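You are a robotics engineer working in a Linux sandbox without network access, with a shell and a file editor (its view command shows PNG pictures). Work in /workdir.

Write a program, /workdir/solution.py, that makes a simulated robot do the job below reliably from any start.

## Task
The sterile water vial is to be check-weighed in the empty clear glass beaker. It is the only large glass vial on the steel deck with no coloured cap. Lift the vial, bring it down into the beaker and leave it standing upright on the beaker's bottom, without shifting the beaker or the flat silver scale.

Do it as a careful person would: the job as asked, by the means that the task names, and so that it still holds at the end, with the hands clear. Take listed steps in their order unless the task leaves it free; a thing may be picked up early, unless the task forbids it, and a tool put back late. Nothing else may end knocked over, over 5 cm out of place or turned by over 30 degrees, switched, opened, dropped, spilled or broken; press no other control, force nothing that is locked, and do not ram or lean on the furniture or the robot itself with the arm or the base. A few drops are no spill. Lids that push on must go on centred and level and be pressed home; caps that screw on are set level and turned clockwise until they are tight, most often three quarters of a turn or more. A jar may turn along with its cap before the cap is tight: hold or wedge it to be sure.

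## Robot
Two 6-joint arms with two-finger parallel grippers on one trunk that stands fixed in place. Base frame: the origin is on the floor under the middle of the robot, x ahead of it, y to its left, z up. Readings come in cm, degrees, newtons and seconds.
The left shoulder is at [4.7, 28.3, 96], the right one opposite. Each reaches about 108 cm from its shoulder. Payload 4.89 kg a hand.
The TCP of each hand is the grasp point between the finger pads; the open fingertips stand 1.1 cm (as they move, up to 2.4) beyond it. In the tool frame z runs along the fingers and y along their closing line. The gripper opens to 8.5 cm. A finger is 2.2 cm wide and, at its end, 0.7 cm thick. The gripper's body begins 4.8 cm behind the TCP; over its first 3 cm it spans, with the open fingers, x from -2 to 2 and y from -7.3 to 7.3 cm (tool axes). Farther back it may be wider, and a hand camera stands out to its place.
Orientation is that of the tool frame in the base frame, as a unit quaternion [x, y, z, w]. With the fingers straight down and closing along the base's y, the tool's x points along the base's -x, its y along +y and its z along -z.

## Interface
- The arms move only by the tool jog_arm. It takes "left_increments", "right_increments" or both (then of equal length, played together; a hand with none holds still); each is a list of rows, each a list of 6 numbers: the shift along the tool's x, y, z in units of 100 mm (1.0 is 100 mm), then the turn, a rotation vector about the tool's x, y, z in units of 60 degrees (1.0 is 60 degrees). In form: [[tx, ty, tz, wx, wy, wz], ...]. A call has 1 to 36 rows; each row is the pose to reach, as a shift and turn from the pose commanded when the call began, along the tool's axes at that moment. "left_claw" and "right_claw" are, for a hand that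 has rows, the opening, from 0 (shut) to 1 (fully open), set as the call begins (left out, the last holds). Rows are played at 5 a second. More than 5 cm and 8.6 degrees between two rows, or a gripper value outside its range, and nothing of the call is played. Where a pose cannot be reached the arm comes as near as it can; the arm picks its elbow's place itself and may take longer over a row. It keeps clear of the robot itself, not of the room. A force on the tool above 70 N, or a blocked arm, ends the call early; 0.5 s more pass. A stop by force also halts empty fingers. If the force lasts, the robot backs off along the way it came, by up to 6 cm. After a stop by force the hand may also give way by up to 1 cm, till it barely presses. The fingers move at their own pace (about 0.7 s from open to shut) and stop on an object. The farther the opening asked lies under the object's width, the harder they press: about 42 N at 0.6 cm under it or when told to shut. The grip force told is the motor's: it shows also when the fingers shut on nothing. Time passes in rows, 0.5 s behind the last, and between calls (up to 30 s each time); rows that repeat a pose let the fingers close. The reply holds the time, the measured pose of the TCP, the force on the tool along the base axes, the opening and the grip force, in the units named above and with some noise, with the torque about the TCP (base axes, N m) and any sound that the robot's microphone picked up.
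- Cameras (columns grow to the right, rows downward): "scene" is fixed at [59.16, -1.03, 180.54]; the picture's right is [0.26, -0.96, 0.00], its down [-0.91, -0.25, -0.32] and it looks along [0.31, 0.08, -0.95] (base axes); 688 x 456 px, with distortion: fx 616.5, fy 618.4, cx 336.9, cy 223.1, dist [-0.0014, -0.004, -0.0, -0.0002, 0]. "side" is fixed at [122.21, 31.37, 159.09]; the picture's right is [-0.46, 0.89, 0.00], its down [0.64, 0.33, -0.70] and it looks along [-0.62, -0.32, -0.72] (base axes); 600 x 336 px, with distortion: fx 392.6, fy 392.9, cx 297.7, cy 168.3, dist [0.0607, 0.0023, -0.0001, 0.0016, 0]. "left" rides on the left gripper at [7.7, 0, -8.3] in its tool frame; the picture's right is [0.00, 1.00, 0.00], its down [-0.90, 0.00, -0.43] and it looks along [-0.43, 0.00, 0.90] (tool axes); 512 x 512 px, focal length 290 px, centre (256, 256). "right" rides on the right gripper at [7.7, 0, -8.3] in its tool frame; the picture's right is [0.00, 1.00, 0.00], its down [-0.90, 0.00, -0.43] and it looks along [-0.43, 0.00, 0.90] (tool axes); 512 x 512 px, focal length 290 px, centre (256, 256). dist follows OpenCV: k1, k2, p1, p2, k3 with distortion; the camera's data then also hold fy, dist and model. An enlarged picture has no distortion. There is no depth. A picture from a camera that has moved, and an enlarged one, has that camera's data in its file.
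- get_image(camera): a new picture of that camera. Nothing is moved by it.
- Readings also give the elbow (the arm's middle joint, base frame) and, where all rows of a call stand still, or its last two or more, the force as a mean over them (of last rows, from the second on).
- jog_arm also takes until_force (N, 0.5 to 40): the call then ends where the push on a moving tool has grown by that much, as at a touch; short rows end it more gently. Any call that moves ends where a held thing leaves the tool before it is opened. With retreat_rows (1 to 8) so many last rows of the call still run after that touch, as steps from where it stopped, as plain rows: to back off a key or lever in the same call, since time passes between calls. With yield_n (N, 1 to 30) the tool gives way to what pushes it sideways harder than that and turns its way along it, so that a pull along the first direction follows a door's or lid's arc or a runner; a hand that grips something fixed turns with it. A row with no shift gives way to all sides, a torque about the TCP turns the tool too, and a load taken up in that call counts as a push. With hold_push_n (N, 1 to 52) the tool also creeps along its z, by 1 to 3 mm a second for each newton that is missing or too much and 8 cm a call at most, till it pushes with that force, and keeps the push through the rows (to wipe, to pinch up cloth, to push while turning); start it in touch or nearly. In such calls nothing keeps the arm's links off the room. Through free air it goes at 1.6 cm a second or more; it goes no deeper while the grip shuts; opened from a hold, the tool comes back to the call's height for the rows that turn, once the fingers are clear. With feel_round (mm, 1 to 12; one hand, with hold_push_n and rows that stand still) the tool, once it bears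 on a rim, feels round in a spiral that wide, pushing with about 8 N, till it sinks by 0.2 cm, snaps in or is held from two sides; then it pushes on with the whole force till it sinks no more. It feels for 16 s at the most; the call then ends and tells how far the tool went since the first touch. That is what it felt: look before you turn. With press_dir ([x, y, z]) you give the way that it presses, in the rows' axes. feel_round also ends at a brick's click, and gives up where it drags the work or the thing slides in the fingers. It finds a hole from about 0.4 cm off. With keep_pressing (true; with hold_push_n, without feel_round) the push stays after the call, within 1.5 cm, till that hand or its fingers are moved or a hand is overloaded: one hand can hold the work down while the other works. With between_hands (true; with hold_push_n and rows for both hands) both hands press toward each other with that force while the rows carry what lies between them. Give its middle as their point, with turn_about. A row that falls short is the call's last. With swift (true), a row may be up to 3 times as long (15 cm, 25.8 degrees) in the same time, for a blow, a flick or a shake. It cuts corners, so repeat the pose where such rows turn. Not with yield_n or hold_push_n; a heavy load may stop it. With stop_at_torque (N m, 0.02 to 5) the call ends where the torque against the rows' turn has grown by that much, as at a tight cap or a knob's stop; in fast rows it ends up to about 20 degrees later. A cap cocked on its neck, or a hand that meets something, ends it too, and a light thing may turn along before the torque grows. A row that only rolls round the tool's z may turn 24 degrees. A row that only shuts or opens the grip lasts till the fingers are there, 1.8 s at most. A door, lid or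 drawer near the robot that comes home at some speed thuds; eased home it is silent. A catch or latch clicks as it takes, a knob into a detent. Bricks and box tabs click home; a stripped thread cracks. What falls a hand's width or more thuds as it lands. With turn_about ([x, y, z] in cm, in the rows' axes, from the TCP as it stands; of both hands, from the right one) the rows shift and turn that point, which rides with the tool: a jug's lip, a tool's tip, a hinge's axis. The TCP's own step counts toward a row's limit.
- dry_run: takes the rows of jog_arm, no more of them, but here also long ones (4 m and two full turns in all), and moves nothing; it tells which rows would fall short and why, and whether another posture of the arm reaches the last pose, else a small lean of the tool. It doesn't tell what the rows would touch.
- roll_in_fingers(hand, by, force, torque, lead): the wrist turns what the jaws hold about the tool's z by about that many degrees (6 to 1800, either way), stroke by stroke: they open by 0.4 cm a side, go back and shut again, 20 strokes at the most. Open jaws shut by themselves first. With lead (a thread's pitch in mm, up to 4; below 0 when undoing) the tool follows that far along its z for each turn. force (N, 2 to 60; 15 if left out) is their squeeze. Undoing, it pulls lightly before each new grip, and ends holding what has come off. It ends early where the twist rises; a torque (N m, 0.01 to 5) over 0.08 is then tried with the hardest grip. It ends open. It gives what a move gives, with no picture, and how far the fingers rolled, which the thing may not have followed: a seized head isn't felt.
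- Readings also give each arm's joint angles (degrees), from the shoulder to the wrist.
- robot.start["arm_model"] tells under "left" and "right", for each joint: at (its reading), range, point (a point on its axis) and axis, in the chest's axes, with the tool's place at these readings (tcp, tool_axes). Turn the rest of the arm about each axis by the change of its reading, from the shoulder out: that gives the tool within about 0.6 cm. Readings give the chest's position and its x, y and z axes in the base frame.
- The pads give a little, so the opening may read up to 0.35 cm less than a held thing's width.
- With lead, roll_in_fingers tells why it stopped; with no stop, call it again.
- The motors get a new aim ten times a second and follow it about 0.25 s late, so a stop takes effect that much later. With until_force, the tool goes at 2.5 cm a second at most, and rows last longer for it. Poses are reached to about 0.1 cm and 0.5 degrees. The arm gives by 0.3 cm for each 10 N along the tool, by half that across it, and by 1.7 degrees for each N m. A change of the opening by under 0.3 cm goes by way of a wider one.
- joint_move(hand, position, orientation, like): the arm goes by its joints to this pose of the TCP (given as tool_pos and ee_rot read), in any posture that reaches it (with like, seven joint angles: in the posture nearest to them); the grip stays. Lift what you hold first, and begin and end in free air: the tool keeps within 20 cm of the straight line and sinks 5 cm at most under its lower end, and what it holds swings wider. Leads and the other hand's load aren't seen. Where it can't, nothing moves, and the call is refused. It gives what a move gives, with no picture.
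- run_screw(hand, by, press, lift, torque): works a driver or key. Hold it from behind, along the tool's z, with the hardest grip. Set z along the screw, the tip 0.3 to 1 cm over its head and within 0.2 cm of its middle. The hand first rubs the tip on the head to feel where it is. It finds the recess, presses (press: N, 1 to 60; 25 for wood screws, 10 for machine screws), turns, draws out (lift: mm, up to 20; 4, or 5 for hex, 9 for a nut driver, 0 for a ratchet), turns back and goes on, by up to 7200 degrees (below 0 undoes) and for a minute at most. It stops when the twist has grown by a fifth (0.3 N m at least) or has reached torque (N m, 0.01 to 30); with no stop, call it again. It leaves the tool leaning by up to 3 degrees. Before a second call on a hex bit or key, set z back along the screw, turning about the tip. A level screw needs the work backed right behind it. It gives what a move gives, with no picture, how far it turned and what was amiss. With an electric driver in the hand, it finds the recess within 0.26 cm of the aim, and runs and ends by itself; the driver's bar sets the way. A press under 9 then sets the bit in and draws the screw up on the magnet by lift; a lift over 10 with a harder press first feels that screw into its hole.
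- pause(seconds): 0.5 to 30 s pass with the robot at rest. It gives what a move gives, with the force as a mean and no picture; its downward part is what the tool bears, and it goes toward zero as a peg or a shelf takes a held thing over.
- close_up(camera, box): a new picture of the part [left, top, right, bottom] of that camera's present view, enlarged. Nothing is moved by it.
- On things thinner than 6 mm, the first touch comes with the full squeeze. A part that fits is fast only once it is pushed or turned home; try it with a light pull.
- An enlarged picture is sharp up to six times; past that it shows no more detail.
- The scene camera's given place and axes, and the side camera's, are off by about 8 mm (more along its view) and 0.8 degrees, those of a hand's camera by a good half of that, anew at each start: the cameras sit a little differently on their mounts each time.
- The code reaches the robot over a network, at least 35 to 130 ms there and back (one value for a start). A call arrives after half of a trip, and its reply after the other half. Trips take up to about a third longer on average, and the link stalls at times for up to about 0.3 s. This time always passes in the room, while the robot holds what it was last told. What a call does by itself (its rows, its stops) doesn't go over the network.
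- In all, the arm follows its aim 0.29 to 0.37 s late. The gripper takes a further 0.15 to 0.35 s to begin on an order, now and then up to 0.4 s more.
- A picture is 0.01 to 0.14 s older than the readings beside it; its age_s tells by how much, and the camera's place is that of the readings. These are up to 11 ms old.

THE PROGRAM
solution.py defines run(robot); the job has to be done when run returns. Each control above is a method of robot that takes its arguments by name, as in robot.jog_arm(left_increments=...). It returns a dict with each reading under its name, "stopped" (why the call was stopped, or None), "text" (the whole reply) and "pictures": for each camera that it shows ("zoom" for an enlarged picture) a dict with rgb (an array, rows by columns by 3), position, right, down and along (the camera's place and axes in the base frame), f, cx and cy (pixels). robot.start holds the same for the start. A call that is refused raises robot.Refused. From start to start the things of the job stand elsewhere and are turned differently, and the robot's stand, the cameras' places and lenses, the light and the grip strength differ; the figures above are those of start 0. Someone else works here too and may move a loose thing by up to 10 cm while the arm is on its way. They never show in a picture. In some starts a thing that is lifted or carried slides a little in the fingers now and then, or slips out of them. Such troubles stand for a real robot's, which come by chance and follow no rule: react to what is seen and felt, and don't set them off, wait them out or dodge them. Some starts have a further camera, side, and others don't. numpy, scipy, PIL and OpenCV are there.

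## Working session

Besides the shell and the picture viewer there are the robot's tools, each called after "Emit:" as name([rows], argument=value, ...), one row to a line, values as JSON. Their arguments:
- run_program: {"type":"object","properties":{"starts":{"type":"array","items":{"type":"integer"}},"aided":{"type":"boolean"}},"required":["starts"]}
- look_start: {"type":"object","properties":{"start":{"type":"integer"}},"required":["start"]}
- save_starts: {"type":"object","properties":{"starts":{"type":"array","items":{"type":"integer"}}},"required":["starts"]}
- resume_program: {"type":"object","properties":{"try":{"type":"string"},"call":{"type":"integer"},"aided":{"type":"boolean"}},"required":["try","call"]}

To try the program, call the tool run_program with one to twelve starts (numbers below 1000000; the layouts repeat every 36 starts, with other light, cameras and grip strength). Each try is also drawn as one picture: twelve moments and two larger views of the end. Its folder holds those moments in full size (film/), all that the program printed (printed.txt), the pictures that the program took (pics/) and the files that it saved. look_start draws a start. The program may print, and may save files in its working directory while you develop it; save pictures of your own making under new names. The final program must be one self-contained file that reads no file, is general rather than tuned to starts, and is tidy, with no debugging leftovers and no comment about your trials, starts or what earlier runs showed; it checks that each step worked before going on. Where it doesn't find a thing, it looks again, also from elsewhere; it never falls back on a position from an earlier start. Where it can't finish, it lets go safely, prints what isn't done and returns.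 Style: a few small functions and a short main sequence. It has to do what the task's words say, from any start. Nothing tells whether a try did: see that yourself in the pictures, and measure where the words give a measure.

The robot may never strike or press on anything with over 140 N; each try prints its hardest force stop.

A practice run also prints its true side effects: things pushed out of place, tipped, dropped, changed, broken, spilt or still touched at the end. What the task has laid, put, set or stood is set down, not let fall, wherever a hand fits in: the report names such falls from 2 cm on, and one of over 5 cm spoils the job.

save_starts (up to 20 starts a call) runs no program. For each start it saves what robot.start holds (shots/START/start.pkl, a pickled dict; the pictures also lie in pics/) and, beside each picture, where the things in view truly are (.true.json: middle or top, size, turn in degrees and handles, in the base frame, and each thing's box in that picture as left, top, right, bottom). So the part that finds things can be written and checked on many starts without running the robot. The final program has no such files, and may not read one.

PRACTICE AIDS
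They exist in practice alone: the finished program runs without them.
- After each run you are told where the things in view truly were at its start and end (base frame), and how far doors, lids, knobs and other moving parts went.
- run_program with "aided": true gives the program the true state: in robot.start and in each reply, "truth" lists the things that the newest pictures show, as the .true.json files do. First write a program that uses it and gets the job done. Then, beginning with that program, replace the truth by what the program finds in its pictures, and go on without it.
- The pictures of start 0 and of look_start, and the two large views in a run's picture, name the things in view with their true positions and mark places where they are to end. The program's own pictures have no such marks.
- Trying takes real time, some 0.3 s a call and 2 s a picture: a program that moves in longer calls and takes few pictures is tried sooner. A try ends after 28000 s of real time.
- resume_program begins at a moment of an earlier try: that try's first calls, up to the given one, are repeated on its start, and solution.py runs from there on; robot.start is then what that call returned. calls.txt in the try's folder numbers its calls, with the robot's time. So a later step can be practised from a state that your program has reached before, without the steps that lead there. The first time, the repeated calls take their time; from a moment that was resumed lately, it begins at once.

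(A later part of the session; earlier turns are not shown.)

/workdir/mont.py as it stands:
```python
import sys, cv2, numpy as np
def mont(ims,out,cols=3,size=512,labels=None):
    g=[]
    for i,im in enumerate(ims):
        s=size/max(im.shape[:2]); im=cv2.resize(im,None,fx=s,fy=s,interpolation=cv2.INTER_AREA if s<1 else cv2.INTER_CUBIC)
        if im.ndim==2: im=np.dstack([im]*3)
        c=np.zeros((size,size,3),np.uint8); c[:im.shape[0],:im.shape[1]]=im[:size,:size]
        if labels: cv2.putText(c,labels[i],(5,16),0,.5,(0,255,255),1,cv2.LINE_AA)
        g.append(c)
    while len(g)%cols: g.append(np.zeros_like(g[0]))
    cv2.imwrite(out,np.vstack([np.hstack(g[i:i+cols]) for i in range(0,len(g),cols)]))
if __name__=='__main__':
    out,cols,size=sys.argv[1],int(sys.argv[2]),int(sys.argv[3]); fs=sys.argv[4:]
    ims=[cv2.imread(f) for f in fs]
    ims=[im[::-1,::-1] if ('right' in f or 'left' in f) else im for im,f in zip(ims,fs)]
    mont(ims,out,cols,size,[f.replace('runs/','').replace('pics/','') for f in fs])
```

Emit:
run_program(starts=[216,219,222,225,228,231,234,237,240,243,246,249])

```text
start 216: the program ran to its end; ended at 72 s after 48 calls; force stops 0; side effects: none; picture: runs/021_start216/film.png
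truly, at the start (base frame, cm): sterile water vial middle [95.1, -7.9, 83.3], turned -21.0 degrees; lab beaker middle [90.8, 15.2, 84.5], turned -90.0 degrees
truly, at the end (base frame, cm): sterile water vial middle [90.7, 15.0, 85.5], turned -9.0 degrees; lab beaker middle [90.8, 15.2, 84.5], turned -90.0 degrees
truly, parts that move: bench scale tare button slides from 0 (shut) to 2 (open) mm: -0 at the start, -0 to -0 on the way, -0 at the end; left mixer button slides from 0 (shut) to 4 (open) mm: -0 at the start, -0 to -0 on the way, -0 at the end; right mixer button slides from 0 (shut) to 4 (open) mm: -0 at the start, -0 to -0 on the way, -0 at the end; cell power switch turns from -22 (shut) to 22 (open) degrees: 22 at the start, 22 to 22 on the way, 22 at the end; carousel index button slides from 0 (shut) to 4 (open) mm: -0 at the start, -0 to -0 on the way, -0 at the end; ultraviolet start button slides from 0 (shut) to 4 (open) mm: -0 at the start, -0 to -0 on the way, -0 at the end; label print button slides from 0 (shut) to 4 (open) mm: -0 at the start, -0 to -0 on the way, -0 at the end; mix time dial turns from -60 (shut) to 60 (open) degrees: -60 at the start, -60 to -60 on the way, -60 at the end
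The vial stands upright in the beaker.

start 219: the program ran to its end; ended at 77 s after 53 calls; force stops 0; side effects: none; picture: runs/021_start219/film.png
truly, at the start (base frame, cm): sterile water vial middle [82.0, -30.2, 83.3], turned 2.0 degrees; lab beaker middle [90.8, 10.2, 84.5], turned -90.0 degrees; bench scale tare button middle [80.4, 4.5, 79.9], slid to -0.0 (shut 0.0, open 0.2)
truly, at the end (base frame, cm): sterile water vial middle [91.0, 9.9, 85.5], turned 25.0 degrees; lab beaker middle [90.8, 10.2, 84.5], turned -90.0 degrees; bench scale tare button middle [80.4, 4.5, 79.9], slid to -0.0 (shut 0.0, open 0.2)
truly, parts that move: bench scale tare button slides from 0 (shut) to 2 (open) mm: -0 at the start, -0 to -0 on the way, -0 at the end; left mixer button slides from 0 (shut) to 4 (open) mm: -0 at the start, -0 to -0 on the way, -0 at the end; right mixer button slides from 0 (shut) to 4 (open) mm: -0 at the start, -0 to -0 on the way, -0 at the end; cell power switch turns from -22 (shut) to 22 (open) degrees: 22 at the start, 22 to 22 on the way, 22 at the end; carousel index button slides from 0 (shut) to 4 (open) mm: -0 at the start, -0 to -0 on the way, -0 at the end; ultraviolet start button slides from 0 (shut) to 4 (open) mm: -0 at the start, -0 to -0 on the way, -0 at the end; label print button slides from 0 (shut) to 4 (open) mm: -0 at the start, -0 to -0 on the way, -0 at the end; right cell drawer slides from 0 (shut) to 360 (open) mm: 0 at the start, 0 to 0 on the way, 0 at the end
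The vial stands upright in the beaker.

start 222: the program ran to its end; ended at 73 s after 50 calls; force stops 0; side effects: none; picture: runs/021_start222/film.png
truly, at the start (base frame, cm): sterile water vial middle [75.3, -4.3, 83.3], turned -22.0 degrees; lab beaker middle [85.8, 15.2, 84.5], turned -90.0 degrees; bench scale tare button middle [75.4, 9.5, 79.9], slid to -0.0 (shut 0.0, open 0.2)
truly, at the end (base frame, cm): sterile water vial middle [85.8, 15.0, 85.5], turned -10.0 degrees; lab beaker middle [85.8, 15.2, 84.5], turned -90.0 degrees; bench scale tare button middle [75.4, 9.5, 79.9], slid to -0.0 (shut 0.0, open 0.2)
truly, parts that move: bench scale tare button slides from 0 (shut) to 2 (open) mm: -0 at the start, -0 to -0 on the way, -0 at the end; left mixer button slides from 0 (shut) to 4 (open) mm: -0 at the start, -0 to -0 on the way, -0 at the end; right mixer button slides from 0 (shut) to 4 (open) mm: -0 at the start, -0 to -0 on the way, -0 at the end; cell power switch turns from -22 (shut) to 22 (open) degrees: 22 at the start, 22 to 22 on the way, 22 at the end; carousel index button slides from 0 (shut) to 4 (open) mm: -0 at the start, -0 to -0 on the way, -0 at the end; plunger of the small tray syringe slides from 0 (shut) to 59 (open) mm: -0 at the start, -0 to -0 on the way, -0 at the end; ultraviolet start button slides from 0 (shut) to 4 (open) mm: -0 at the start, -0 to -0 on the way, -0 at the end; label print button slides from 0 (shut) to 4 (open) mm: -0 at the start, -0 to -0 on the way, -0 at the end
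The vial stands upright in the beaker.

start 225: the program ran to its end; ended at 71 s after 52 calls; force stops 0; side effects: none; picture: runs/021_start225/film.png
truly, at the start (base frame, cm): sterile water vial middle [84.0, -23.5, 83.3], turned -163.0 degrees; lab beaker middle [95.8, 15.2, 84.5], turned -90.0 degrees
truly, at the end (base frame, cm): sterile water vial middle [95.9, 15.0, 85.5], turned -143.0 degrees; lab beaker middle [95.8, 15.2, 84.5], turned -90.0 degrees
truly, parts that move: bench scale tare button slides from 0 (shut) to 2 (open) mm: -0 at the start, -0 to -0 on the way, -0 at the end; left mixer button slides from 0 (shut) to 4 (open) mm: -0 at the start, -0 to -0 on the way, -0 at the end; right mixer button slides from 0 (shut) to 4 (open) mm: -0 at the start, -0 to -0 on the way, -0 at the end; cell power switch turns from -22 (shut) to 22 (open) degrees: 22 at the start, 22 to 22 on the way, 22 at the end; carousel index button slides from 0 (shut) to 4 (open) mm: -0 at the start, -0 to -0 on the way, -0 at the end; ultraviolet start button slides from 0 (shut) to 4 (open) mm: -0 at the start, -0 to -0 on the way, -0 at the end; label print button slides from 0 (shut) to 4 (open) mm: -0 at the start, -0 to -0 on the way, -0 at the end; right cell drawer slides from 0 (shut) to 360 (open) mm: 0 at the start, 0 to 0 on the way, 0 at the end
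The vial stands upright in the beaker.

start 228: the program ran to its end; ended at 69 s after 49 calls; force stops 0; side effects: none; picture: runs/021_start228/film.png
truly, at the start (base frame, cm): sterile water vial middle [92.9, -18.6, 83.3], turned 64.0 degrees; lab beaker middle [90.8, 15.2, 84.5], turned -90.0 degrees; bench scale tare button middle [80.4, 9.5, 79.9], slid to -0.0 (shut 0.0, open 0.2); sharps bin middle [90.8, 49.9, 99.0], turned -90.0 degrees; bench scale middle [89.0, 15.0, 78.9], turned -90.0 degrees
truly, at the end (base frame, cm): sterile water vial middle [90.6, 14.9, 85.5], turned 83.0 degrees; lab beaker middle [90.7, 15.2, 84.5], turned -90.0 degrees; bench scale tare button middle [80.4, 9.5, 79.9], slid to -0.0 (shut 0.0, open 0.2); sharps bin middle [90.8, 49.9, 99.0], turned -90.0 degrees; bench scale middle [89.0, 15.0, 78.9], turned -90.0 degrees
truly, parts that move: bench scale tare button slides from 0 (shut) to 2 (open) mm: -0 at the start, -0 to -0 on the way, -0 at the end; left mixer button slides from 0 (shut) to 4 (open) mm: -0 at the start, -0 to -0 on the way, -0 at the end; right mixer button slides from 0 (shut) to 4 (open) mm: -0 at the start, -0 to -0 on the way, -0 at the end; cell power switch turns from -22 (shut) to 22 (open) degrees: 22 at the start, 22 to 22 on the way, 22 at the end; carousel index button slides from 0 (shut) to 4 (open) mm: -0 at the start, -0 to -0 on the way, -0 at the end; ultraviolet start button slides from 0 (shut) to 4 (open) mm: -0 at the start, -0 to -0 on the way, -0 at the end; label print button slides from 0 (shut) to 4 (open) mm: -0 at the start, -0 to -0 on the way, -0 at the end; mix time dial turns from -60 (shut) to 60 (open) degrees: -60 at the start,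 -60 to -60 on the way, -60 at the end
The vial stands upright in the beaker.

start 231: the program ran to its end; ended at 95 s after 68 calls; force stops 0; side effects: none; picture: runs/021_start231/film.png
truly, at the start (base frame, cm): sterile water vial middle [90.9, -9.3, 83.3], turned 38.0 degrees; lab beaker middle [85.8, 10.2, 84.5], turned -90.0 degrees; sharps bin middle [85.8, 44.9, 99.0], turned -90.0 degrees; bench scale tare button middle [75.4, 4.5, 79.9], slid to -0.0 (shut 0.0, open 0.2)
truly, at the end (base frame, cm): sterile water vial middle [85.8, 9.7, 85.5], turned 42.0 degrees; lab beaker middle [85.8, 10.2, 84.5], turned -90.0 degrees; sharps bin middle [85.8, 44.9, 99.0], turned -90.0 degrees; bench scale tare button middle [75.4, 4.5, 79.9], slid to -0.0 (shut 0.0, open 0.2)
truly, parts that move: bench scale tare button slides from 0 (shut) to 2 (open) mm: -0 at the start, -0 to -0 on the way, -0 at the end; left mixer button slides from 0 (shut) to 4 (open) mm: -0 at the start, -0 to -0 on the way, -0 at the end; right mixer button slides from 0 (shut) to 4 (open) mm: -0 at the start, -0 to -0 on the way, -0 at the end; cell power switch turns from -22 (shut) to 22 (open) degrees: 22 at the start, 22 to 22 on the way, 22 at the end; carousel index button slides from 0 (shut) to 4 (open) mm: -0 at the start, -0 to -0 on the way, -0 at the end; ultraviolet start button slides from 0 (shut) to 4 (open) mm: -0 at the start, -0 to -0 on the way, -0 at the end; label print button slides from 0 (shut) to 4 (open) mm: -0 at the start, -0 to -0 on the way, -0 at the end; mix time dial turns from -60 (shut) to 60 (open) degrees: -60 at the start, -60 to -60 on the way, -60 at the end
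Setback: the vial is not seen standing in its place
The vial stands upright in the beaker.

start 234: the program ran to its end; ended at 77 s after 52 calls; force stops 0; side effects: none; picture: runs/021_start234/film.png
truly, at the start (base frame, cm): sterile water vial middle [74.5, -1.2, 83.3], turned 56.0 degrees; lab beaker middle [85.8, 15.2, 84.5], turned -90.0 degrees
truly, at the end (base frame, cm): sterile water vial middle [85.7, 15.1, 85.5], turned 62.0 degrees; lab beaker middle [85.8, 15.2, 84.5], turned -90.0 degrees
truly, parts that move: bench scale tare button slides from 0 (shut) to 2 (open) mm: -0 at the start, -0 to -0 on the way, -0 at the end; left mixer button slides from 0 (shut) to 4 (open) mm: -0 at the start, -0 to -0 on the way, -0 at the end; right mixer button slides from 0 (shut) to 4 (open) mm: -0 at the start, -0 to -0 on the way, -0 at the end; cell power switch turns from -22 (shut) to 22 (open) degrees: 22 at the start, 22 to 22 on the way, 22 at the end; carousel index button slides from 0 (shut) to 4 (open) mm: -0 at the start, -0 to -0 on the way, -0 at the end; plunger of the small tray syringe slides from 0 (shut) to 59 (open) mm: -0 at the start, -0 to -0 on the way, -0 at the end; ultraviolet start button slides from 0 (shut) to 4 (open) mm: -0 at the start, -0 to -0 on the way, -0 at the end; label print button slides from 0 (shut) to 4 (open) mm: -0 at the start, -0 to -0 on the way, -0 at the end
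The vial stands upright in the beaker.

start 237: the program ran to its end; ended at 76 s after 51 calls; force stops 0; side effects: none; picture: runs/021_start237/film.png
truly, at the start (base frame, cm): sterile water vial middle [82.8, -26.9, 83.3], turned 0.0 degrees; lab beaker middle [85.8, 5.2, 84.5], turned -90.0 degrees; bench scale tare button middle [75.4, -0.5, 79.9], slid to -0.0 (shut 0.0, open 0.2); sharps bin middle [85.8, 39.9, 99.0], turned -90.0 degrees; bench scale middle [84.0, 5.0, 78.9], turned -90.0 degrees
truly, at the end (base frame, cm): sterile water vial middle [86.1, 4.9, 85.5], turned 19.0 degrees; lab beaker middle [85.8, 5.1, 84.5], turned -90.0 degrees; bench scale tare button middle [75.4, -0.5, 79.9], slid to -0.0 (shut 0.0, open 0.2); sharps bin middle [85.8, 39.9, 99.0], turned -90.0 degrees; bench scale middle [84.0, 5.0, 78.9], turned -90.0 degrees
truly, parts that move: bench scale tare button slides from 0 (shut) to 2 (open) mm: -0 at the start, -0 to -0 on the way, -0 at the end; left mixer button slides from 0 (shut) to 4 (open) mm: -0 at the start, -0 to -0 on the way, -0 at the end; right mixer button slides from 0 (shut) to 4 (open) mm: -0 at the start, -0 to -0 on the way, -0 at the end; cell power switch turns from -22 (shut) to 22 (open) degrees: 22 at the start, 22 to 22 on the way, 22 at the end; carousel index button slides from 0 (shut) to 4 (open) mm: -0 at the start, -0 to -0 on the way, -0 at the end; ultraviolet start button slides from 0 (shut) to 4 (open) mm: -0 at the start, -0 to -0 on the way, -0 at the end; label print button slides from 0 (shut) to 4 (open) mm: -0 at the start, -0 to -0 on the way, -0 at the end; mix time dial turns from -60 (shut) to 60 (open) degrees: -60 at the start, -60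 to -60 on the way, -60 at the end
The vial stands upright in the beaker.

start 240: the program ran to its end; ended at 71 s after 49 calls; force stops 0; side effects: none; picture: runs/021_start240/film.png
truly, at the start (base frame, cm): sterile water vial middle [89.1, -14.1, 83.3], turned 127.0 degrees; lab beaker middle [90.8, 15.2, 84.5], turned -90.0 degrees
truly, at the end (base frame, cm): sterile water vial middle [91.2, 15.0, 85.5], turned 147.0 degrees; lab beaker middle [90.8, 15.1, 84.5], turned -90.0 degrees
truly, parts that move: bench scale tare button slides from 0 (shut) to 2 (open) mm: -0 at the start, -0 to -0 on the way, -0 at the end; left mixer button slides from 0 (shut) to 4 (open) mm: -0 at the start, -0 to -0 on the way, -0 at the end; right mixer button slides from 0 (shut) to 4 (open) mm: -0 at the start, -0 to -0 on the way, -0 at the end; cell power switch turns from -22 (shut) to 22 (open) degrees: 22 at the start, 22 to 22 on the way, 22 at the end; plunger of the small tray syringe slides from 0 (shut) to 59 (open) mm: -0 at the start, -0 to -0 on the way, -0 at the end; carousel index button slides from 0 (shut) to 4 (open) mm: -0 at the start, -0 to -0 on the way, -0 at the end; ultraviolet start button slides from 0 (shut) to 4 (open) mm: -0 at the start, -0 to -0 on the way, -0 at the end; label print button slides from 0 (shut) to 4 (open) mm: -0 at the start, -0 to -0 on the way, -0 at the end
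The vial stands upright in the beaker.

start 243: the program ran to its end; ended at 73 s after 47 calls; force stops 0; side effects: none; picture: runs/021_start243/film.png
truly, at the start (base frame, cm): sterile water vial middle [86.2, 1.0, 83.3], turned -110.0 degrees; lab beaker middle [95.8, 15.2, 84.5], turned -90.0 degrees
truly, at the end (base frame, cm): sterile water vial middle [95.7, 14.9, 85.5], turned -105.0 degrees; lab beaker middle [95.8, 15.1, 84.5], turned -90.0 degrees
truly, parts that move: bench scale tare button slides from 0 (shut) to 2 (open) mm: -0 at the start, -0 to -0 on the way, -0 at the end; left mixer button slides from 0 (shut) to 4 (open) mm: -0 at the start, -0 to -0 on the way, -0 at the end; right mixer button slides from 0 (shut) to 4 (open) mm: -0 at the start, -0 to -0 on the way, -0 at the end; cell power switch turns from -22 (shut) to 22 (open) degrees: 22 at the start, 22 to 22 on the way, 22 at the end; carousel index button slides from 0 (shut) to 4 (open) mm: -0 at the start, -0 to -0 on the way, -0 at the end; ultraviolet start button slides from 0 (shut) to 4 (open) mm: -0 at the start, -0 to -0 on the way, -0 at the end; label print button slides from 0 (shut) to 4 (open) mm: -0 at the start, -0 to -0 on the way, -0 at the end; plunger of the small tray syringe slides from 0 (shut) to 59 (open) mm: -0 at the start, -0 to -0 on the way, -0 at the end
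The vial stands upright in the beaker.

start 246: the program ran to its end; ended at 72 s after 49 calls; force stops 0; side effects: none; picture: runs/021_start246/film.png
truly, at the start (base frame, cm): sterile water vial middle [84.7, -21.9, 83.3], turned -143.0 degrees; lab beaker middle [90.8, 5.2, 84.5], turned -90.0 degrees
truly, at the end (base frame, cm): sterile water vial middle [90.6, 4.9, 85.5], turned -125.0 degrees; lab beaker middle [90.8, 5.1, 84.5], turned -90.0 degrees
truly, parts that move: bench scale tare button slides from 0 (shut) to 2 (open) mm: -0 at the start, -0 to -0 on the way, -0 at the end; left mixer button slides from 0 (shut) to 4 (open) mm: -0 at the start, -0 to -0 on the way, -0 at the end; right mixer button slides from 0 (shut) to 4 (open) mm: -0 at the start, -0 to -0 on the way, -0 at the end; cell power switch turns from -22 (shut) to 22 (open) degrees: 22 at the start, 22 to 22 on the way, 22 at the end; carousel index button slides from 0 (shut) to 4 (open) mm: -0 at the start, -0 to -0 on the way, -0 at the end; plunger of the small tray syringe slides from 0 (shut) to 59 (open) mm: -0 at the start, -0 to -0 on the way, -0 at the end; ultraviolet start button slides from 0 (shut) to 4 (open) mm: -0 at the start, -0 to -0 on the way, -0 at the end; label print button slides from 0 (shut) to 4 (open) mm: -0 at the start, -0 to -0 on the way, -0 at the end
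The vial stands upright in the beaker.

start 249: the program ran to its end; ended at 74 s after 51 calls; force stops 0; side effects: none; picture: runs/021_start249/film.png
truly, at the start (base frame, cm): sterile water vial middle [86.1, -6.0, 83.3], turned -8.0 degrees; lab beaker middle [95.8, 10.2, 84.5], turned -90.0 degrees
truly, at the end (base frame, cm): sterile water vial middle [95.9, 9.8, 85.5], turned 3.0 degrees; lab beaker middle [95.7, 10.0, 84.5], turned -90.0 degrees
truly, parts that move: bench scale tare button slides from 0 (shut) to 2 (open) mm: -0 at the start, -0 to -0 on the way, -0 at the end; left mixer button slides from 0 (shut) to 4 (open) mm: -0 at the start, -0 to -0 on the way, -0 at the end; right mixer button slides from 0 (shut) to 4 (open) mm: -0 at the start, -0 to -0 on the way, -0 at the end; cell power switch turns from -22 (shut) to 22 (open) degrees: 22 at the start, 22 to 22 on the way, 22 at the end; carousel index button slides from 0 (shut) to 4 (open) mm: -0 at the start, -0 to -0 on the way, -0 at the end; sharps bin shutter slides from -114 (shut) to 0 (open) mm: -0 at the start, -0 to -0 on the way, -0 at the end; ultraviolet start button slides from 0 (shut) to 4 (open) mm: -0 at the start, -0 to -0 on the way, -0 at the end; label print button slides from 0 (shut) to 4 (open) mm: -0 at the start, -0 to -0 on the way, -0 at the end
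The vial stands upright in the beaker.
```

```bash
cd /workdir && F=""; for d in runs/021_start*; do if [ $d = runs/021_start231 ]; then F="$F $(ls $d/pics/*_right.png | tail -3 | head -1)"; else F="$F $(ls $d/pics/*_right.png | tail -1)"; fi; done; python3 mont.py end.png 6 300 $F; ls runs/021_start231/pics/*.png | tail -18 | xargs -n1 basename | tr '\n' ' '; echo; for d in runs/016_start{11,19,8} runs/020_start{45,48} runs/019_start55 runs/015_start14; do echo $d; grep "^PIC" $d/trace.txt | tail -4 | cut -d' ' -f4- | paste - - - -; done
```

```text
040_right.png 042_right.png 045_right.png 047_right.png 050_right.png 052_right.png 055_right.png 059_right.png 062_right.png 066_scene.png 067_zoom.png 069_right.png 072_scene.png 073_zoom.png 074_zoom.png 075_zoom.png 076_zoom.png 078_right.png 
runs/016_start11
([95.8, 10.0, 89.7], 1) ([95.8, 10.2, 84.5], 0)	([95.8, 10.0, 86.7], 1) ([95.8, 10.2, 84.5], 0)	([95.8, 10.0, 85.6], 1) ([95.8, 10.2, 84.5], 0)	([95.8, 10.0, 85.5], 0) ([95.9, 10.1, 84.5], 0)
runs/016_start19
([90.8, 9.8, 89.9], 1) ([90.8, 10.2, 84.5], 0)	([90.7, 9.8, 86.7], 1) ([90.8, 10.2, 84.5], 0)	([90.8, 9.7, 85.6], 1) ([90.9, 10.1, 84.5], 0)	([90.8, 9.8, 85.5], 0) ([90.9, 10.1, 84.5], 0)
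runs/016_start8
([85.8, 9.6, 89.6], 0) ([85.8, 10.2, 84.5], 0)	([85.7, 9.6, 86.7], 0) ([85.8, 10.2, 84.5], 0)	([85.7, 9.6, 85.6], 0) ([85.7, 10.1, 84.5], 0)	([85.7, 9.5, 85.5], 0) ([85.7, 10.1, 84.5], 0)
runs/020_start45
([95.7, 15.0, 89.9], 0) ([95.7, 15.1, 84.5], 0)	([95.6, 15.0, 86.6], 0) ([95.7, 15.1, 84.5], 0)	([95.4, 14.9, 85.6], 2) ([95.7, 15.1, 84.5], 0)	([95.3, 14.7, 85.5], 0) ([95.7, 15.1, 84.5], 0)
runs/020_start48
([91.3, 14.8, 86.6], 1) ([90.8, 15.2, 84.5], 0)	([91.1, 14.9, 86.5], 1) ([90.8, 15.2, 84.5], 0)	([91.1, 14.9, 85.6], 1) ([90.8, 15.1, 84.5], 0)	([91.1, 14.9, 85.5], 0) ([90.8, 15.1, 84.5], 0)
runs/019_start55
([91.0, 9.9, 89.9], 0) ([90.8, 10.2, 84.5], 0)	([90.9, 10.0, 86.8], 0) ([90.8, 10.2, 84.5], 0)	([91.0, 9.9, 85.6], 0) ([90.8, 10.2, 84.5], 0)	([91.1, 9.9, 85.5], 0) ([90.9, 10.2, 84.5], 0)
runs/015_start14
([91.0, 10.0, 89.7], 1) ([90.8, 10.2, 84.5], 0)	([91.0, 10.0, 86.6], 1) ([90.8, 10.2, 84.5], 0)	([90.9, 10.0, 85.6], 1) ([90.8, 10.2, 84.5], 0)	([90.9, 10.1, 85.5], 0) ([90.8, 10.3, 84.5], 0)
```

View /workdir/end.png

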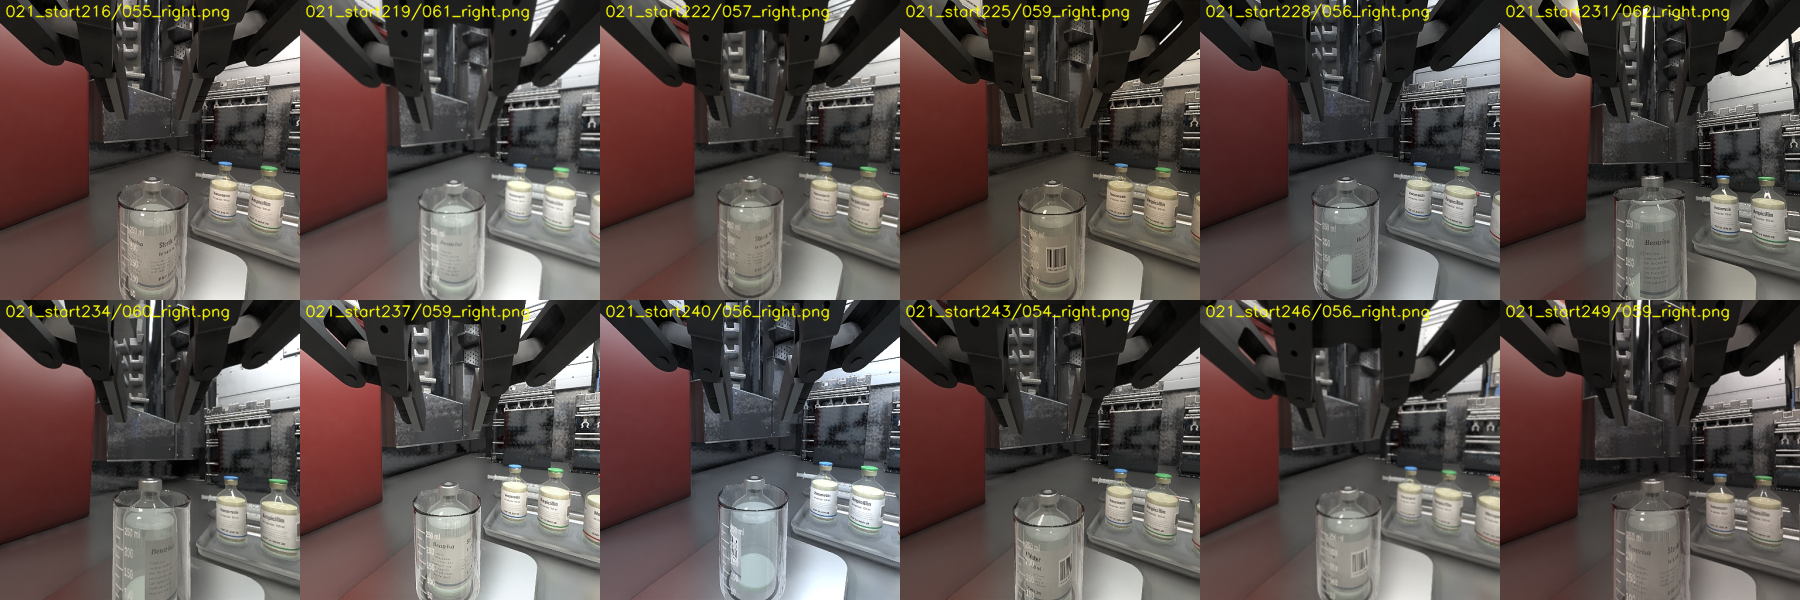

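```bash
cd /workdir && md5sum solution.py main.py
```

```text
cd7d9263b77b80ab2a6b21d0eeef03b1  solution.py
cd7d9263b77b80ab2a6b21d0eeef03b1  main.py
```

Emit:
run_program(starts=[361,364,367,370,373,376,379,380,383,386,389,392])

```text
start 361: the program ran to its end; ended at 67 s after 49 calls; force stops 0; side effects: none; picture: runs/022_start361/film.png
truly, at the start (base frame, cm): sterile water vial middle [95.8, -29.3, 83.3], turned 31.0 degrees; lab beaker middle [90.8, 10.2, 84.5], turned -90.0 degrees; bench scale tare button middle [80.4, 4.5, 79.9], slid to -0.0 (shut 0.0, open 0.2); sharps bin middle [90.8, 44.9, 99.0], turned -90.0 degrees
truly, at the end (base frame, cm): sterile water vial middle [90.8, 10.0, 85.5], turned 58.0 degrees; lab beaker middle [90.8, 10.2, 84.5], turned -90.0 degrees; bench scale tare button middle [80.4, 4.5, 79.9], slid to -0.0 (shut 0.0, open 0.2); sharps bin middle [90.8, 44.9, 99.0], turned -90.0 degrees
truly, parts that move: bench scale tare button slides from 0 (shut) to 2 (open) mm: -0 at the start, -0 to -0 on the way, -0 at the end; left mixer button slides from 0 (shut) to 4 (open) mm: -0 at the start, -0 to -0 on the way, -0 at the end; right mixer button slides from 0 (shut) to 4 (open) mm: -0 at the start, -0 to -0 on the way, -0 at the end; cell power switch turns from -22 (shut) to 22 (open) degrees: 22 at the start, 22 to 22 on the way, 22 at the end; carousel index button slides from 0 (shut) to 4 (open) mm: -0 at the start, -0 to -0 on the way, -0 at the end; ultraviolet start button slides from 0 (shut) to 4 (open) mm: -0 at the start, -0 to -0 on the way, -0 at the end; label print button slides from 0 (shut) to 4 (open) mm: -0 at the start, -0 to -0 on the way, -0 at the end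; mix time dial turns from -60 (shut) to 60 (open) degrees: -60 at the start, -60 to -60 on the way, -60 at the end
The vial stands upright in the beaker.

start 364: the program ran to its end; ended at 132 s after 94 calls; force stops 0; side effects: none; picture: runs/022_start364/film.png
truly, at the start (base frame, cm): sterile water vial middle [91.6, -7.8, 83.3], turned 63.0 degrees; lab beaker middle [90.8, 10.2, 84.5], turned -90.0 degrees; sharps bin middle [90.8, 44.9, 99.0], turned -90.0 degrees; sharps bin shutter middle [93.4, 44.9, 119.8], slid to -0.0 (shut -11.4, open 0.0); bench scale tare button middle [80.4, 4.5, 79.9], slid to -0.0 (shut 0.0, open 0.2)
truly, at the end (base frame, cm): sterile water vial middle [90.4, 9.7, 85.5], turned 78.0 degrees; lab beaker middle [90.7, 10.2, 84.5], turned -90.0 degrees; sharps bin middle [90.8, 44.9, 99.0], turned -90.0 degrees; sharps bin shutter middle [93.4, 44.9, 119.8], slid to -0.0 (shut -11.4, open 0.0); bench scale tare button middle [80.4, 4.5, 79.9], slid to -0.0 (shut 0.0, open 0.2)
truly, parts that move: sharps bin shutter slides from -114 (shut) to 0 (open) mm: -0 at the start, -0 to -0 on the way, -0 at the end; bench scale tare button slides from 0 (shut) to 2 (open) mm: -0 at the start, -0 to -0 on the way, -0 at the end; left mixer button slides from 0 (shut) to 4 (open) mm: -0 at the start, -0 to -0 on the way, -0 at the end; right mixer button slides from 0 (shut) to 4 (open) mm: -0 at the start, -0 to -0 on the way, -0 at the end; cell power switch turns from -22 (shut) to 22 (open) degrees: 22 at the start, 22 to 22 on the way, 22 at the end; carousel index button slides from 0 (shut) to 4 (open) mm: -0 at the start, -0 to -0 on the way, -0 at the end; ultraviolet start button slides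 from 0 (shut) to 4 (open) mm: -0 at the start, -0 to -0 on the way, -0 at the end; label print button slides from 0 (shut) to 4 (open) mm: -0 at the start, -0 to -0 on the way, -0 at the end
Setback: the vial slipped out as it was lifted
Setback: stopped in row 7 (right hand): the held thing left the tool; the commanded pose is now the measured one
The vial stands upright in the beaker.

start 367: the program ran to its end; ended at 81 s after 58 calls; force stops 0; side effects: none; picture: runs/022_start367/film.png
truly, at the start (base frame, cm): sterile water vial middle [84.3, -30.8, 83.3], turned 87.0 degrees; lab beaker middle [90.8, 10.2, 84.5], turned -90.0 degrees
truly, at the end (base frame, cm): sterile water vial middle [91.0, 10.0, 85.5], turned 112.0 degrees; lab beaker middle [90.8, 10.2, 84.5], turned -90.0 degrees
truly, parts that move: bench scale tare button slides from 0 (shut) to 2 (open) mm: -0 at the start, -0 to -0 on the way, -0 at the end; left mixer button slides from 0 (shut) to 4 (open) mm: -0 at the start, -0 to -0 on the way, -0 at the end; right mixer button slides from 0 (shut) to 4 (open) mm: -0 at the start, -0 to -0 on the way, -0 at the end; cell power switch turns from -22 (shut) to 22 (open) degrees: 22 at the start, 22 to 22 on the way, 22 at the end; plunger of the small tray syringe slides from 0 (shut) to 59 (open) mm: -0 at the start, -0 to -0 on the way, -0 at the end; carousel index button slides from 0 (shut) to 4 (open) mm: -0 at the start, -0 to -0 on the way, -0 at the end; ultraviolet start button slides from 0 (shut) to 4 (open) mm: -0 at the start, -0 to -0 on the way, -0 at the end; label print button slides from 0 (shut) to 4 (open) mm: -0 at the start, -0 to -0 on the way, -0 at the end
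The vial stands upright in the beaker.

start 370: the program ran to its end; ended at 71 s after 50 calls; force stops 0; side effects: none; picture: runs/022_start370/film.png
truly, at the start (base frame, cm): sterile water vial middle [92.7, -18.3, 83.3], turned 154.0 degrees; lab beaker middle [95.8, 15.2, 84.5], turned -90.0 degrees
truly, at the end (base frame, cm): sterile water vial middle [96.0, 15.0, 85.5], turned 171.0 degrees; lab beaker middle [95.8, 15.2, 84.5], turned -90.0 degrees
truly, parts that move: bench scale tare button slides from 0 (shut) to 2 (open) mm: -0 at the start, -0 to -0 on the way, -0 at the end; left mixer button slides from 0 (shut) to 4 (open) mm: -0 at the start, -0 to -0 on the way, -0 at the end; right mixer button slides from 0 (shut) to 4 (open) mm: -0 at the start, -0 to -0 on the way, -0 at the end; cell power switch turns from -22 (shut) to 22 (open) degrees: 22 at the start, 22 to 22 on the way, 22 at the end; carousel index button slides from 0 (shut) to 4 (open) mm: -0 at the start, -0 to -0 on the way, -0 at the end; plunger of the small tray syringe slides from 0 (shut) to 59 (open) mm: -0 at the start, -0 to -0 on the way, -0 at the end; ultraviolet start button slides from 0 (shut) to 4 (open) mm: -0 at the start, -0 to -0 on the way, -0 at the end; label print button slides from 0 (shut) to 4 (open) mm: -0 at the start, -0 to -0 on the way, -0 at the end
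The vial stands upright in the beaker.

start 373: the program ran to its end; ended at 78 s after 52 calls; force stops 0; side effects: none; picture: runs/022_start373/film.png
truly, at the start (base frame, cm): sterile water vial middle [79.8, -41.8, 83.3], turned -133.0 degrees; lab beaker middle [90.8, 5.2, 84.5], turned -90.0 degrees
truly, at the end (base frame, cm): sterile water vial middle [90.9, 5.2, 85.5], turned -106.0 degrees; lab beaker middle [90.8, 5.2, 84.5], turned -90.0 degrees
truly, parts that move: bench scale tare button slides from 0 (shut) to 2 (open) mm: -0 at the start, -0 to -0 on the way, -0 at the end; left mixer button slides from 0 (shut) to 4 (open) mm: -0 at the start, -0 to -0 on the way, -0 at the end; right mixer button slides from 0 (shut) to 4 (open) mm: -0 at the start, -0 to -0 on the way, -0 at the end; cell power switch turns from -22 (shut) to 22 (open) degrees: 22 at the start, 22 to 22 on the way, 22 at the end; carousel index button slides from 0 (shut) to 4 (open) mm: -0 at the start, -0 to -0 on the way, -0 at the end; label print button slides from 0 (shut) to 4 (open) mm: -0 at the start, -0 to -0 on the way, -0 at the end; ultraviolet start button slides from 0 (shut) to 4 (open) mm: -0 at the start, -0 to -0 on the way, -0 at the end; ultraviolet cabinet door turns from 0 (shut) to 120 (open) degrees: 0 at the start, 0 to 0 on the way, 0 at the end
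The vial stands upright in the beaker.

start 376: the program ran to its end; ended at 69 s after 46 calls; force stops 0; side effects: none; picture: runs/022_start376/film.png
truly, at the start (base frame, cm): sterile water vial middle [99.2, -34.8, 83.3], turned -174.0 degrees; lab beaker middle [90.8, 10.2, 84.5], turned -90.0 degrees
truly, at the end (base frame, cm): sterile water vial middle [90.9, 9.8, 85.5], turned -146.0 degrees; lab beaker middle [90.8, 10.2, 84.5], turned -90.0 degrees
truly, parts that move: bench scale tare button slides from 0 (shut) to 2 (open) mm: -0 at the start, -0 to -0 on the way, -0 at the end; left mixer button slides from 0 (shut) to 4 (open) mm: -0 at the start, -0 to -0 on the way, -0 at the end; right mixer button slides from 0 (shut) to 4 (open) mm: -0 at the start, -0 to -0 on the way, -0 at the end; cell power switch turns from -22 (shut) to 22 (open) degrees: 22 at the start, 22 to 22 on the way, 22 at the end; carousel index button slides from 0 (shut) to 4 (open) mm: -0 at the start, -0 to -0 on the way, -0 at the end; label print button slides from 0 (shut) to 4 (open) mm: -0 at the start, -0 to -0 on the way, -0 at the end; ultraviolet start button slides from 0 (shut) to 4 (open) mm: -0 at the start, -0 to -0 on the way, -0 at the end; mix time dial turns from -60 (shut) to 60 (open) degrees: -60 at the start, -60 to -60 on the way, -60 at the end
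The vial stands upright in the beaker.

start 379: the program ran to its end; ended at 80 s after 54 calls; force stops 0; side effects: none; picture: runs/022_start379/film.png
truly, at the start (base frame, cm): sterile water vial middle [89.1, -22.8, 83.3], turned -156.0 degrees; lab beaker middle [90.8, 10.2, 84.5], turned -90.0 degrees
truly, at the end (base frame, cm): sterile water vial middle [91.0, 10.0, 85.5], turned -140.0 degrees; lab beaker middle [90.8, 10.2, 84.5], turned -90.0 degrees
truly, parts that move: bench scale tare button slides from 0 (shut) to 2 (open) mm: -0 at the start, -0 to -0 on the way, -0 at the end; left mixer button slides from 0 (shut) to 4 (open) mm: -0 at the start, -0 to -0 on the way, -0 at the end; right mixer button slides from 0 (shut) to 4 (open) mm: -0 at the start, -0 to -0 on the way, -0 at the end; cell power switch turns from -22 (shut) to 22 (open) degrees: 22 at the start, 22 to 22 on the way, 22 at the end; carousel index button slides from 0 (shut) to 4 (open) mm: -0 at the start, -0 to -0 on the way, -0 at the end; ultraviolet start button slides from 0 (shut) to 4 (open) mm: -0 at the start, -0 to -0 on the way, -0 at the end; label print button slides from 0 (shut) to 4 (open) mm: -0 at the start, -0 to -0 on the way, -0 at the end; mix time dial turns from -60 (shut) to 60 (open) degrees: -60 at the start, -60 to -60 on the way, -60 at the end
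The vial stands upright in the beaker.

start 380: the program ran to its end; ended at 92 s after 67 calls; force stops 0; side effects: none; picture: runs/022_start380/film.png
truly, at the start (base frame, cm): sterile water vial middle [87.8, -9.8, 83.3], turned -85.0 degrees; lab beaker middle [85.8, 10.2, 84.5], turned -90.0 degrees; sharps bin middle [85.8, 44.9, 99.0], turned -90.0 degrees
truly, at the end (base frame, cm): sterile water vial middle [85.6, 9.8, 85.5], turned -69.0 degrees; lab beaker middle [85.8, 10.1, 84.5], turned -90.0 degrees; sharps bin middle [85.8, 44.9, 99.0], turned -90.0 degrees
truly, parts that move: bench scale tare button slides from 0 (shut) to 2 (open) mm: -0 at the start, -0 to -0 on the way, -0 at the end; left mixer button slides from 0 (shut) to 4 (open) mm: -0 at the start, -0 to -0 on the way, -0 at the end; right mixer button slides from 0 (shut) to 4 (open) mm: -0 at the start, -0 to -0 on the way, -0 at the end; cell power switch turns from -22 (shut) to 22 (open) degrees: 22 at the start, 22 to 22 on the way, 22 at the end; carousel index button slides from 0 (shut) to 4 (open) mm: -0 at the start, -0 to -0 on the way, -0 at the end; ultraviolet start button slides from 0 (shut) to 4 (open) mm: -0 at the start, -0 to -0 on the way, -0 at the end; label print button slides from 0 (shut) to 4 (open) mm: -0 at the start, -0 to -0 on the way, -0 at the end; mix time dial turns from -60 (shut) to 60 (open) degrees: -60 at the start, -60 to -60 on the way, -60 at the end
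Setback: stopped in row 6 (right hand): the held thing left the tool; the commanded pose is now the measured one
The vial stands upright in the beaker.

start 383: the program ran to its end; ended at 70 s after 47 calls; force stops 0; side effects: none; picture: runs/022_start383/film.png
truly, at the start (base frame, cm): sterile water vial middle [78.0, -20.1, 83.3], turned 159.0 degrees; lab beaker middle [90.8, 10.2, 84.5], turned -90.0 degrees
truly, at the end (base frame, cm): sterile water vial middle [90.8, 9.7, 85.5], turned 174.0 degrees; lab beaker middle [90.8, 10.1, 84.5], turned -90.0 degrees
truly, parts that move: bench scale tare button slides from 0 (shut) to 2 (open) mm: -0 at the start, -0 to -0 on the way, -0 at the end; left mixer button slides from 0 (shut) to 4 (open) mm: -0 at the start, -0 to -0 on the way, -0 at the end; right mixer button slides from 0 (shut) to 4 (open) mm: -0 at the start, -0 to -0 on the way, -0 at the end; cell power switch turns from -22 (shut) to 22 (open) degrees: 22 at the start, 22 to 22 on the way, 22 at the end; carousel index button slides from 0 (shut) to 4 (open) mm: -0 at the start, -0 to -0 on the way, -0 at the end; ultraviolet start button slides from 0 (shut) to 4 (open) mm: -0 at the start, -0 to -0 on the way, -0 at the end; label print button slides from 0 (shut) to 4 (open) mm: -0 at the start, -0 to -0 on the way, -0 at the end; mix time dial turns from -60 (shut) to 60 (open) degrees: -60 at the start, -60 to -60 on the way, -60 at the end
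The vial stands upright in the beaker.

start 386: the program ran to its end; ended at 67 s after 50 calls; force stops 0; side effects: none; picture: runs/022_start386/film.png
truly, at the start (base frame, cm): sterile water vial middle [89.9, -12.9, 83.3], turned 159.0 degrees; lab beaker middle [95.8, 10.2, 84.5], turned -90.0 degrees
truly, at the end (base frame, cm): sterile water vial middle [96.1, 9.8, 85.5], turned 169.0 degrees; lab beaker middle [95.8, 10.2, 84.5], turned -90.0 degrees
truly, parts that move: bench scale tare button slides from 0 (shut) to 2 (open) mm: -0 at the start, -0 to -0 on the way, -0 at the end; left mixer button slides from 0 (shut) to 4 (open) mm: -0 at the start, -0 to -0 on the way, -0 at the end; right mixer button slides from 0 (shut) to 4 (open) mm: -0 at the start, -0 to -0 on the way, -0 at the end; cell power switch turns from -22 (shut) to 22 (open) degrees: 22 at the start, 22 to 22 on the way, 22 at the end; carousel index button slides from 0 (shut) to 4 (open) mm: -0 at the start, -0 to -0 on the way, -0 at the end; ultraviolet start button slides from 0 (shut) to 4 (open) mm: -0 at the start, -0 to -0 on the way, -0 at the end; label print button slides from 0 (shut) to 4 (open) mm: -0 at the start, -0 to -0 on the way, -0 at the end; mix time dial turns from -60 (shut) to 60 (open) degrees: -60 at the start, -60 to -60 on the way, -60 at the end
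The vial stands upright in the beaker.

start 389: the program ran to its end; ended at 70 s after 49 calls; force stops 0; side effects: none; picture: runs/022_start389/film.png
truly, at the start (base frame, cm): sterile water vial middle [88.0, -26.4, 83.3], turned -152.0 degrees; lab beaker middle [85.8, 10.2, 84.5], turned -90.0 degrees
truly, at the end (base frame, cm): sterile water vial middle [86.1, 9.9, 85.5], turned -130.0 degrees; lab beaker middle [85.8, 10.2, 84.5], turned -90.0 degrees
truly, parts that move: bench scale tare button slides from 0 (shut) to 2 (open) mm: -0 at the start, -0 to -0 on the way, -0 at the end; left mixer button slides from 0 (shut) to 4 (open) mm: -0 at the start, -0 to -0 on the way, -0 at the end; right mixer button slides from 0 (shut) to 4 (open) mm: -0 at the start, -0 to -0 on the way, -0 at the end; cell power switch turns from -22 (shut) to 22 (open) degrees: 22 at the start, 22 to 22 on the way, 22 at the end; carousel index button slides from 0 (shut) to 4 (open) mm: -0 at the start, -0 to -0 on the way, -0 at the end; plunger of the small tray syringe slides from 0 (shut) to 59 (open) mm: -0 at the start, -0 to -0 on the way, -0 at the end; ultraviolet start button slides from 0 (shut) to 4 (open) mm: -0 at the start, -0 to -0 on the way, -0 at the end; label print button slides from 0 (shut) to 4 (open) mm: -0 at the start, -0 to -0 on the way, -0 at the end
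The vial stands upright in the beaker.

start 392: the program ran to its end; ended at 75 s after 50 calls; force stops 0; side effects: none; picture: runs/022_start392/film.png
truly, at the start (base frame, cm): sterile water vial middle [96.0, -28.3, 83.3], turned 161.0 degrees; lab beaker middle [90.8, 10.2, 84.5], turned -90.0 degrees; bench scale tare button middle [80.4, 4.5, 79.9], slid to -0.0 (shut 0.0, open 0.2)
truly, at the end (base frame, cm): sterile water vial middle [91.0, 10.0, 85.5], turned -177.0 degrees; lab beaker middle [90.8, 10.2, 84.5], turned -90.0 degrees; bench scale tare button middle [80.4, 4.5, 79.9], slid to -0.0 (shut 0.0, open 0.2)
truly, parts that move: bench scale tare button slides from 0 (shut) to 2 (open) mm: -0 at the start, -0 to -0 on the way, -0 at the end; left mixer button slides from 0 (shut) to 4 (open) mm: -0 at the start, -0 to -0 on the way, -0 at the end; right mixer button slides from 0 (shut) to 4 (open) mm: -0 at the start, -0 to -0 on the way, -0 at the end; cell power switch turns from -22 (shut) to 22 (open) degrees: 22 at the start, 22 to 22 on the way, 22 at the end; carousel index button slides from 0 (shut) to 4 (open) mm: -0 at the start, -0 to -0 on the way, -0 at the end; ultraviolet start button slides from 0 (shut) to 4 (open) mm: -0 at the start, -0 to -0 on the way, -0 at the end; label print button slides from 0 (shut) to 4 (open) mm: -0 at the start, -0 to -0 on the way, -0 at the end; mix time dial turns from -60 (shut) to 60 (open) degrees: -60 at the start, -60 to -60 on the way, -60 at the end
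The vial stands upright in the beaker.
```

```bash
cd /workdir && F=""; for d in runs/022_start*; do F="$F $(ls $d/pics/*_right.png | tail -1)"; done; python3 mont.py end2.png 6 260 $F; cmp solution.py runs/022_start392/solution.py && echo same
```

```text
same
```

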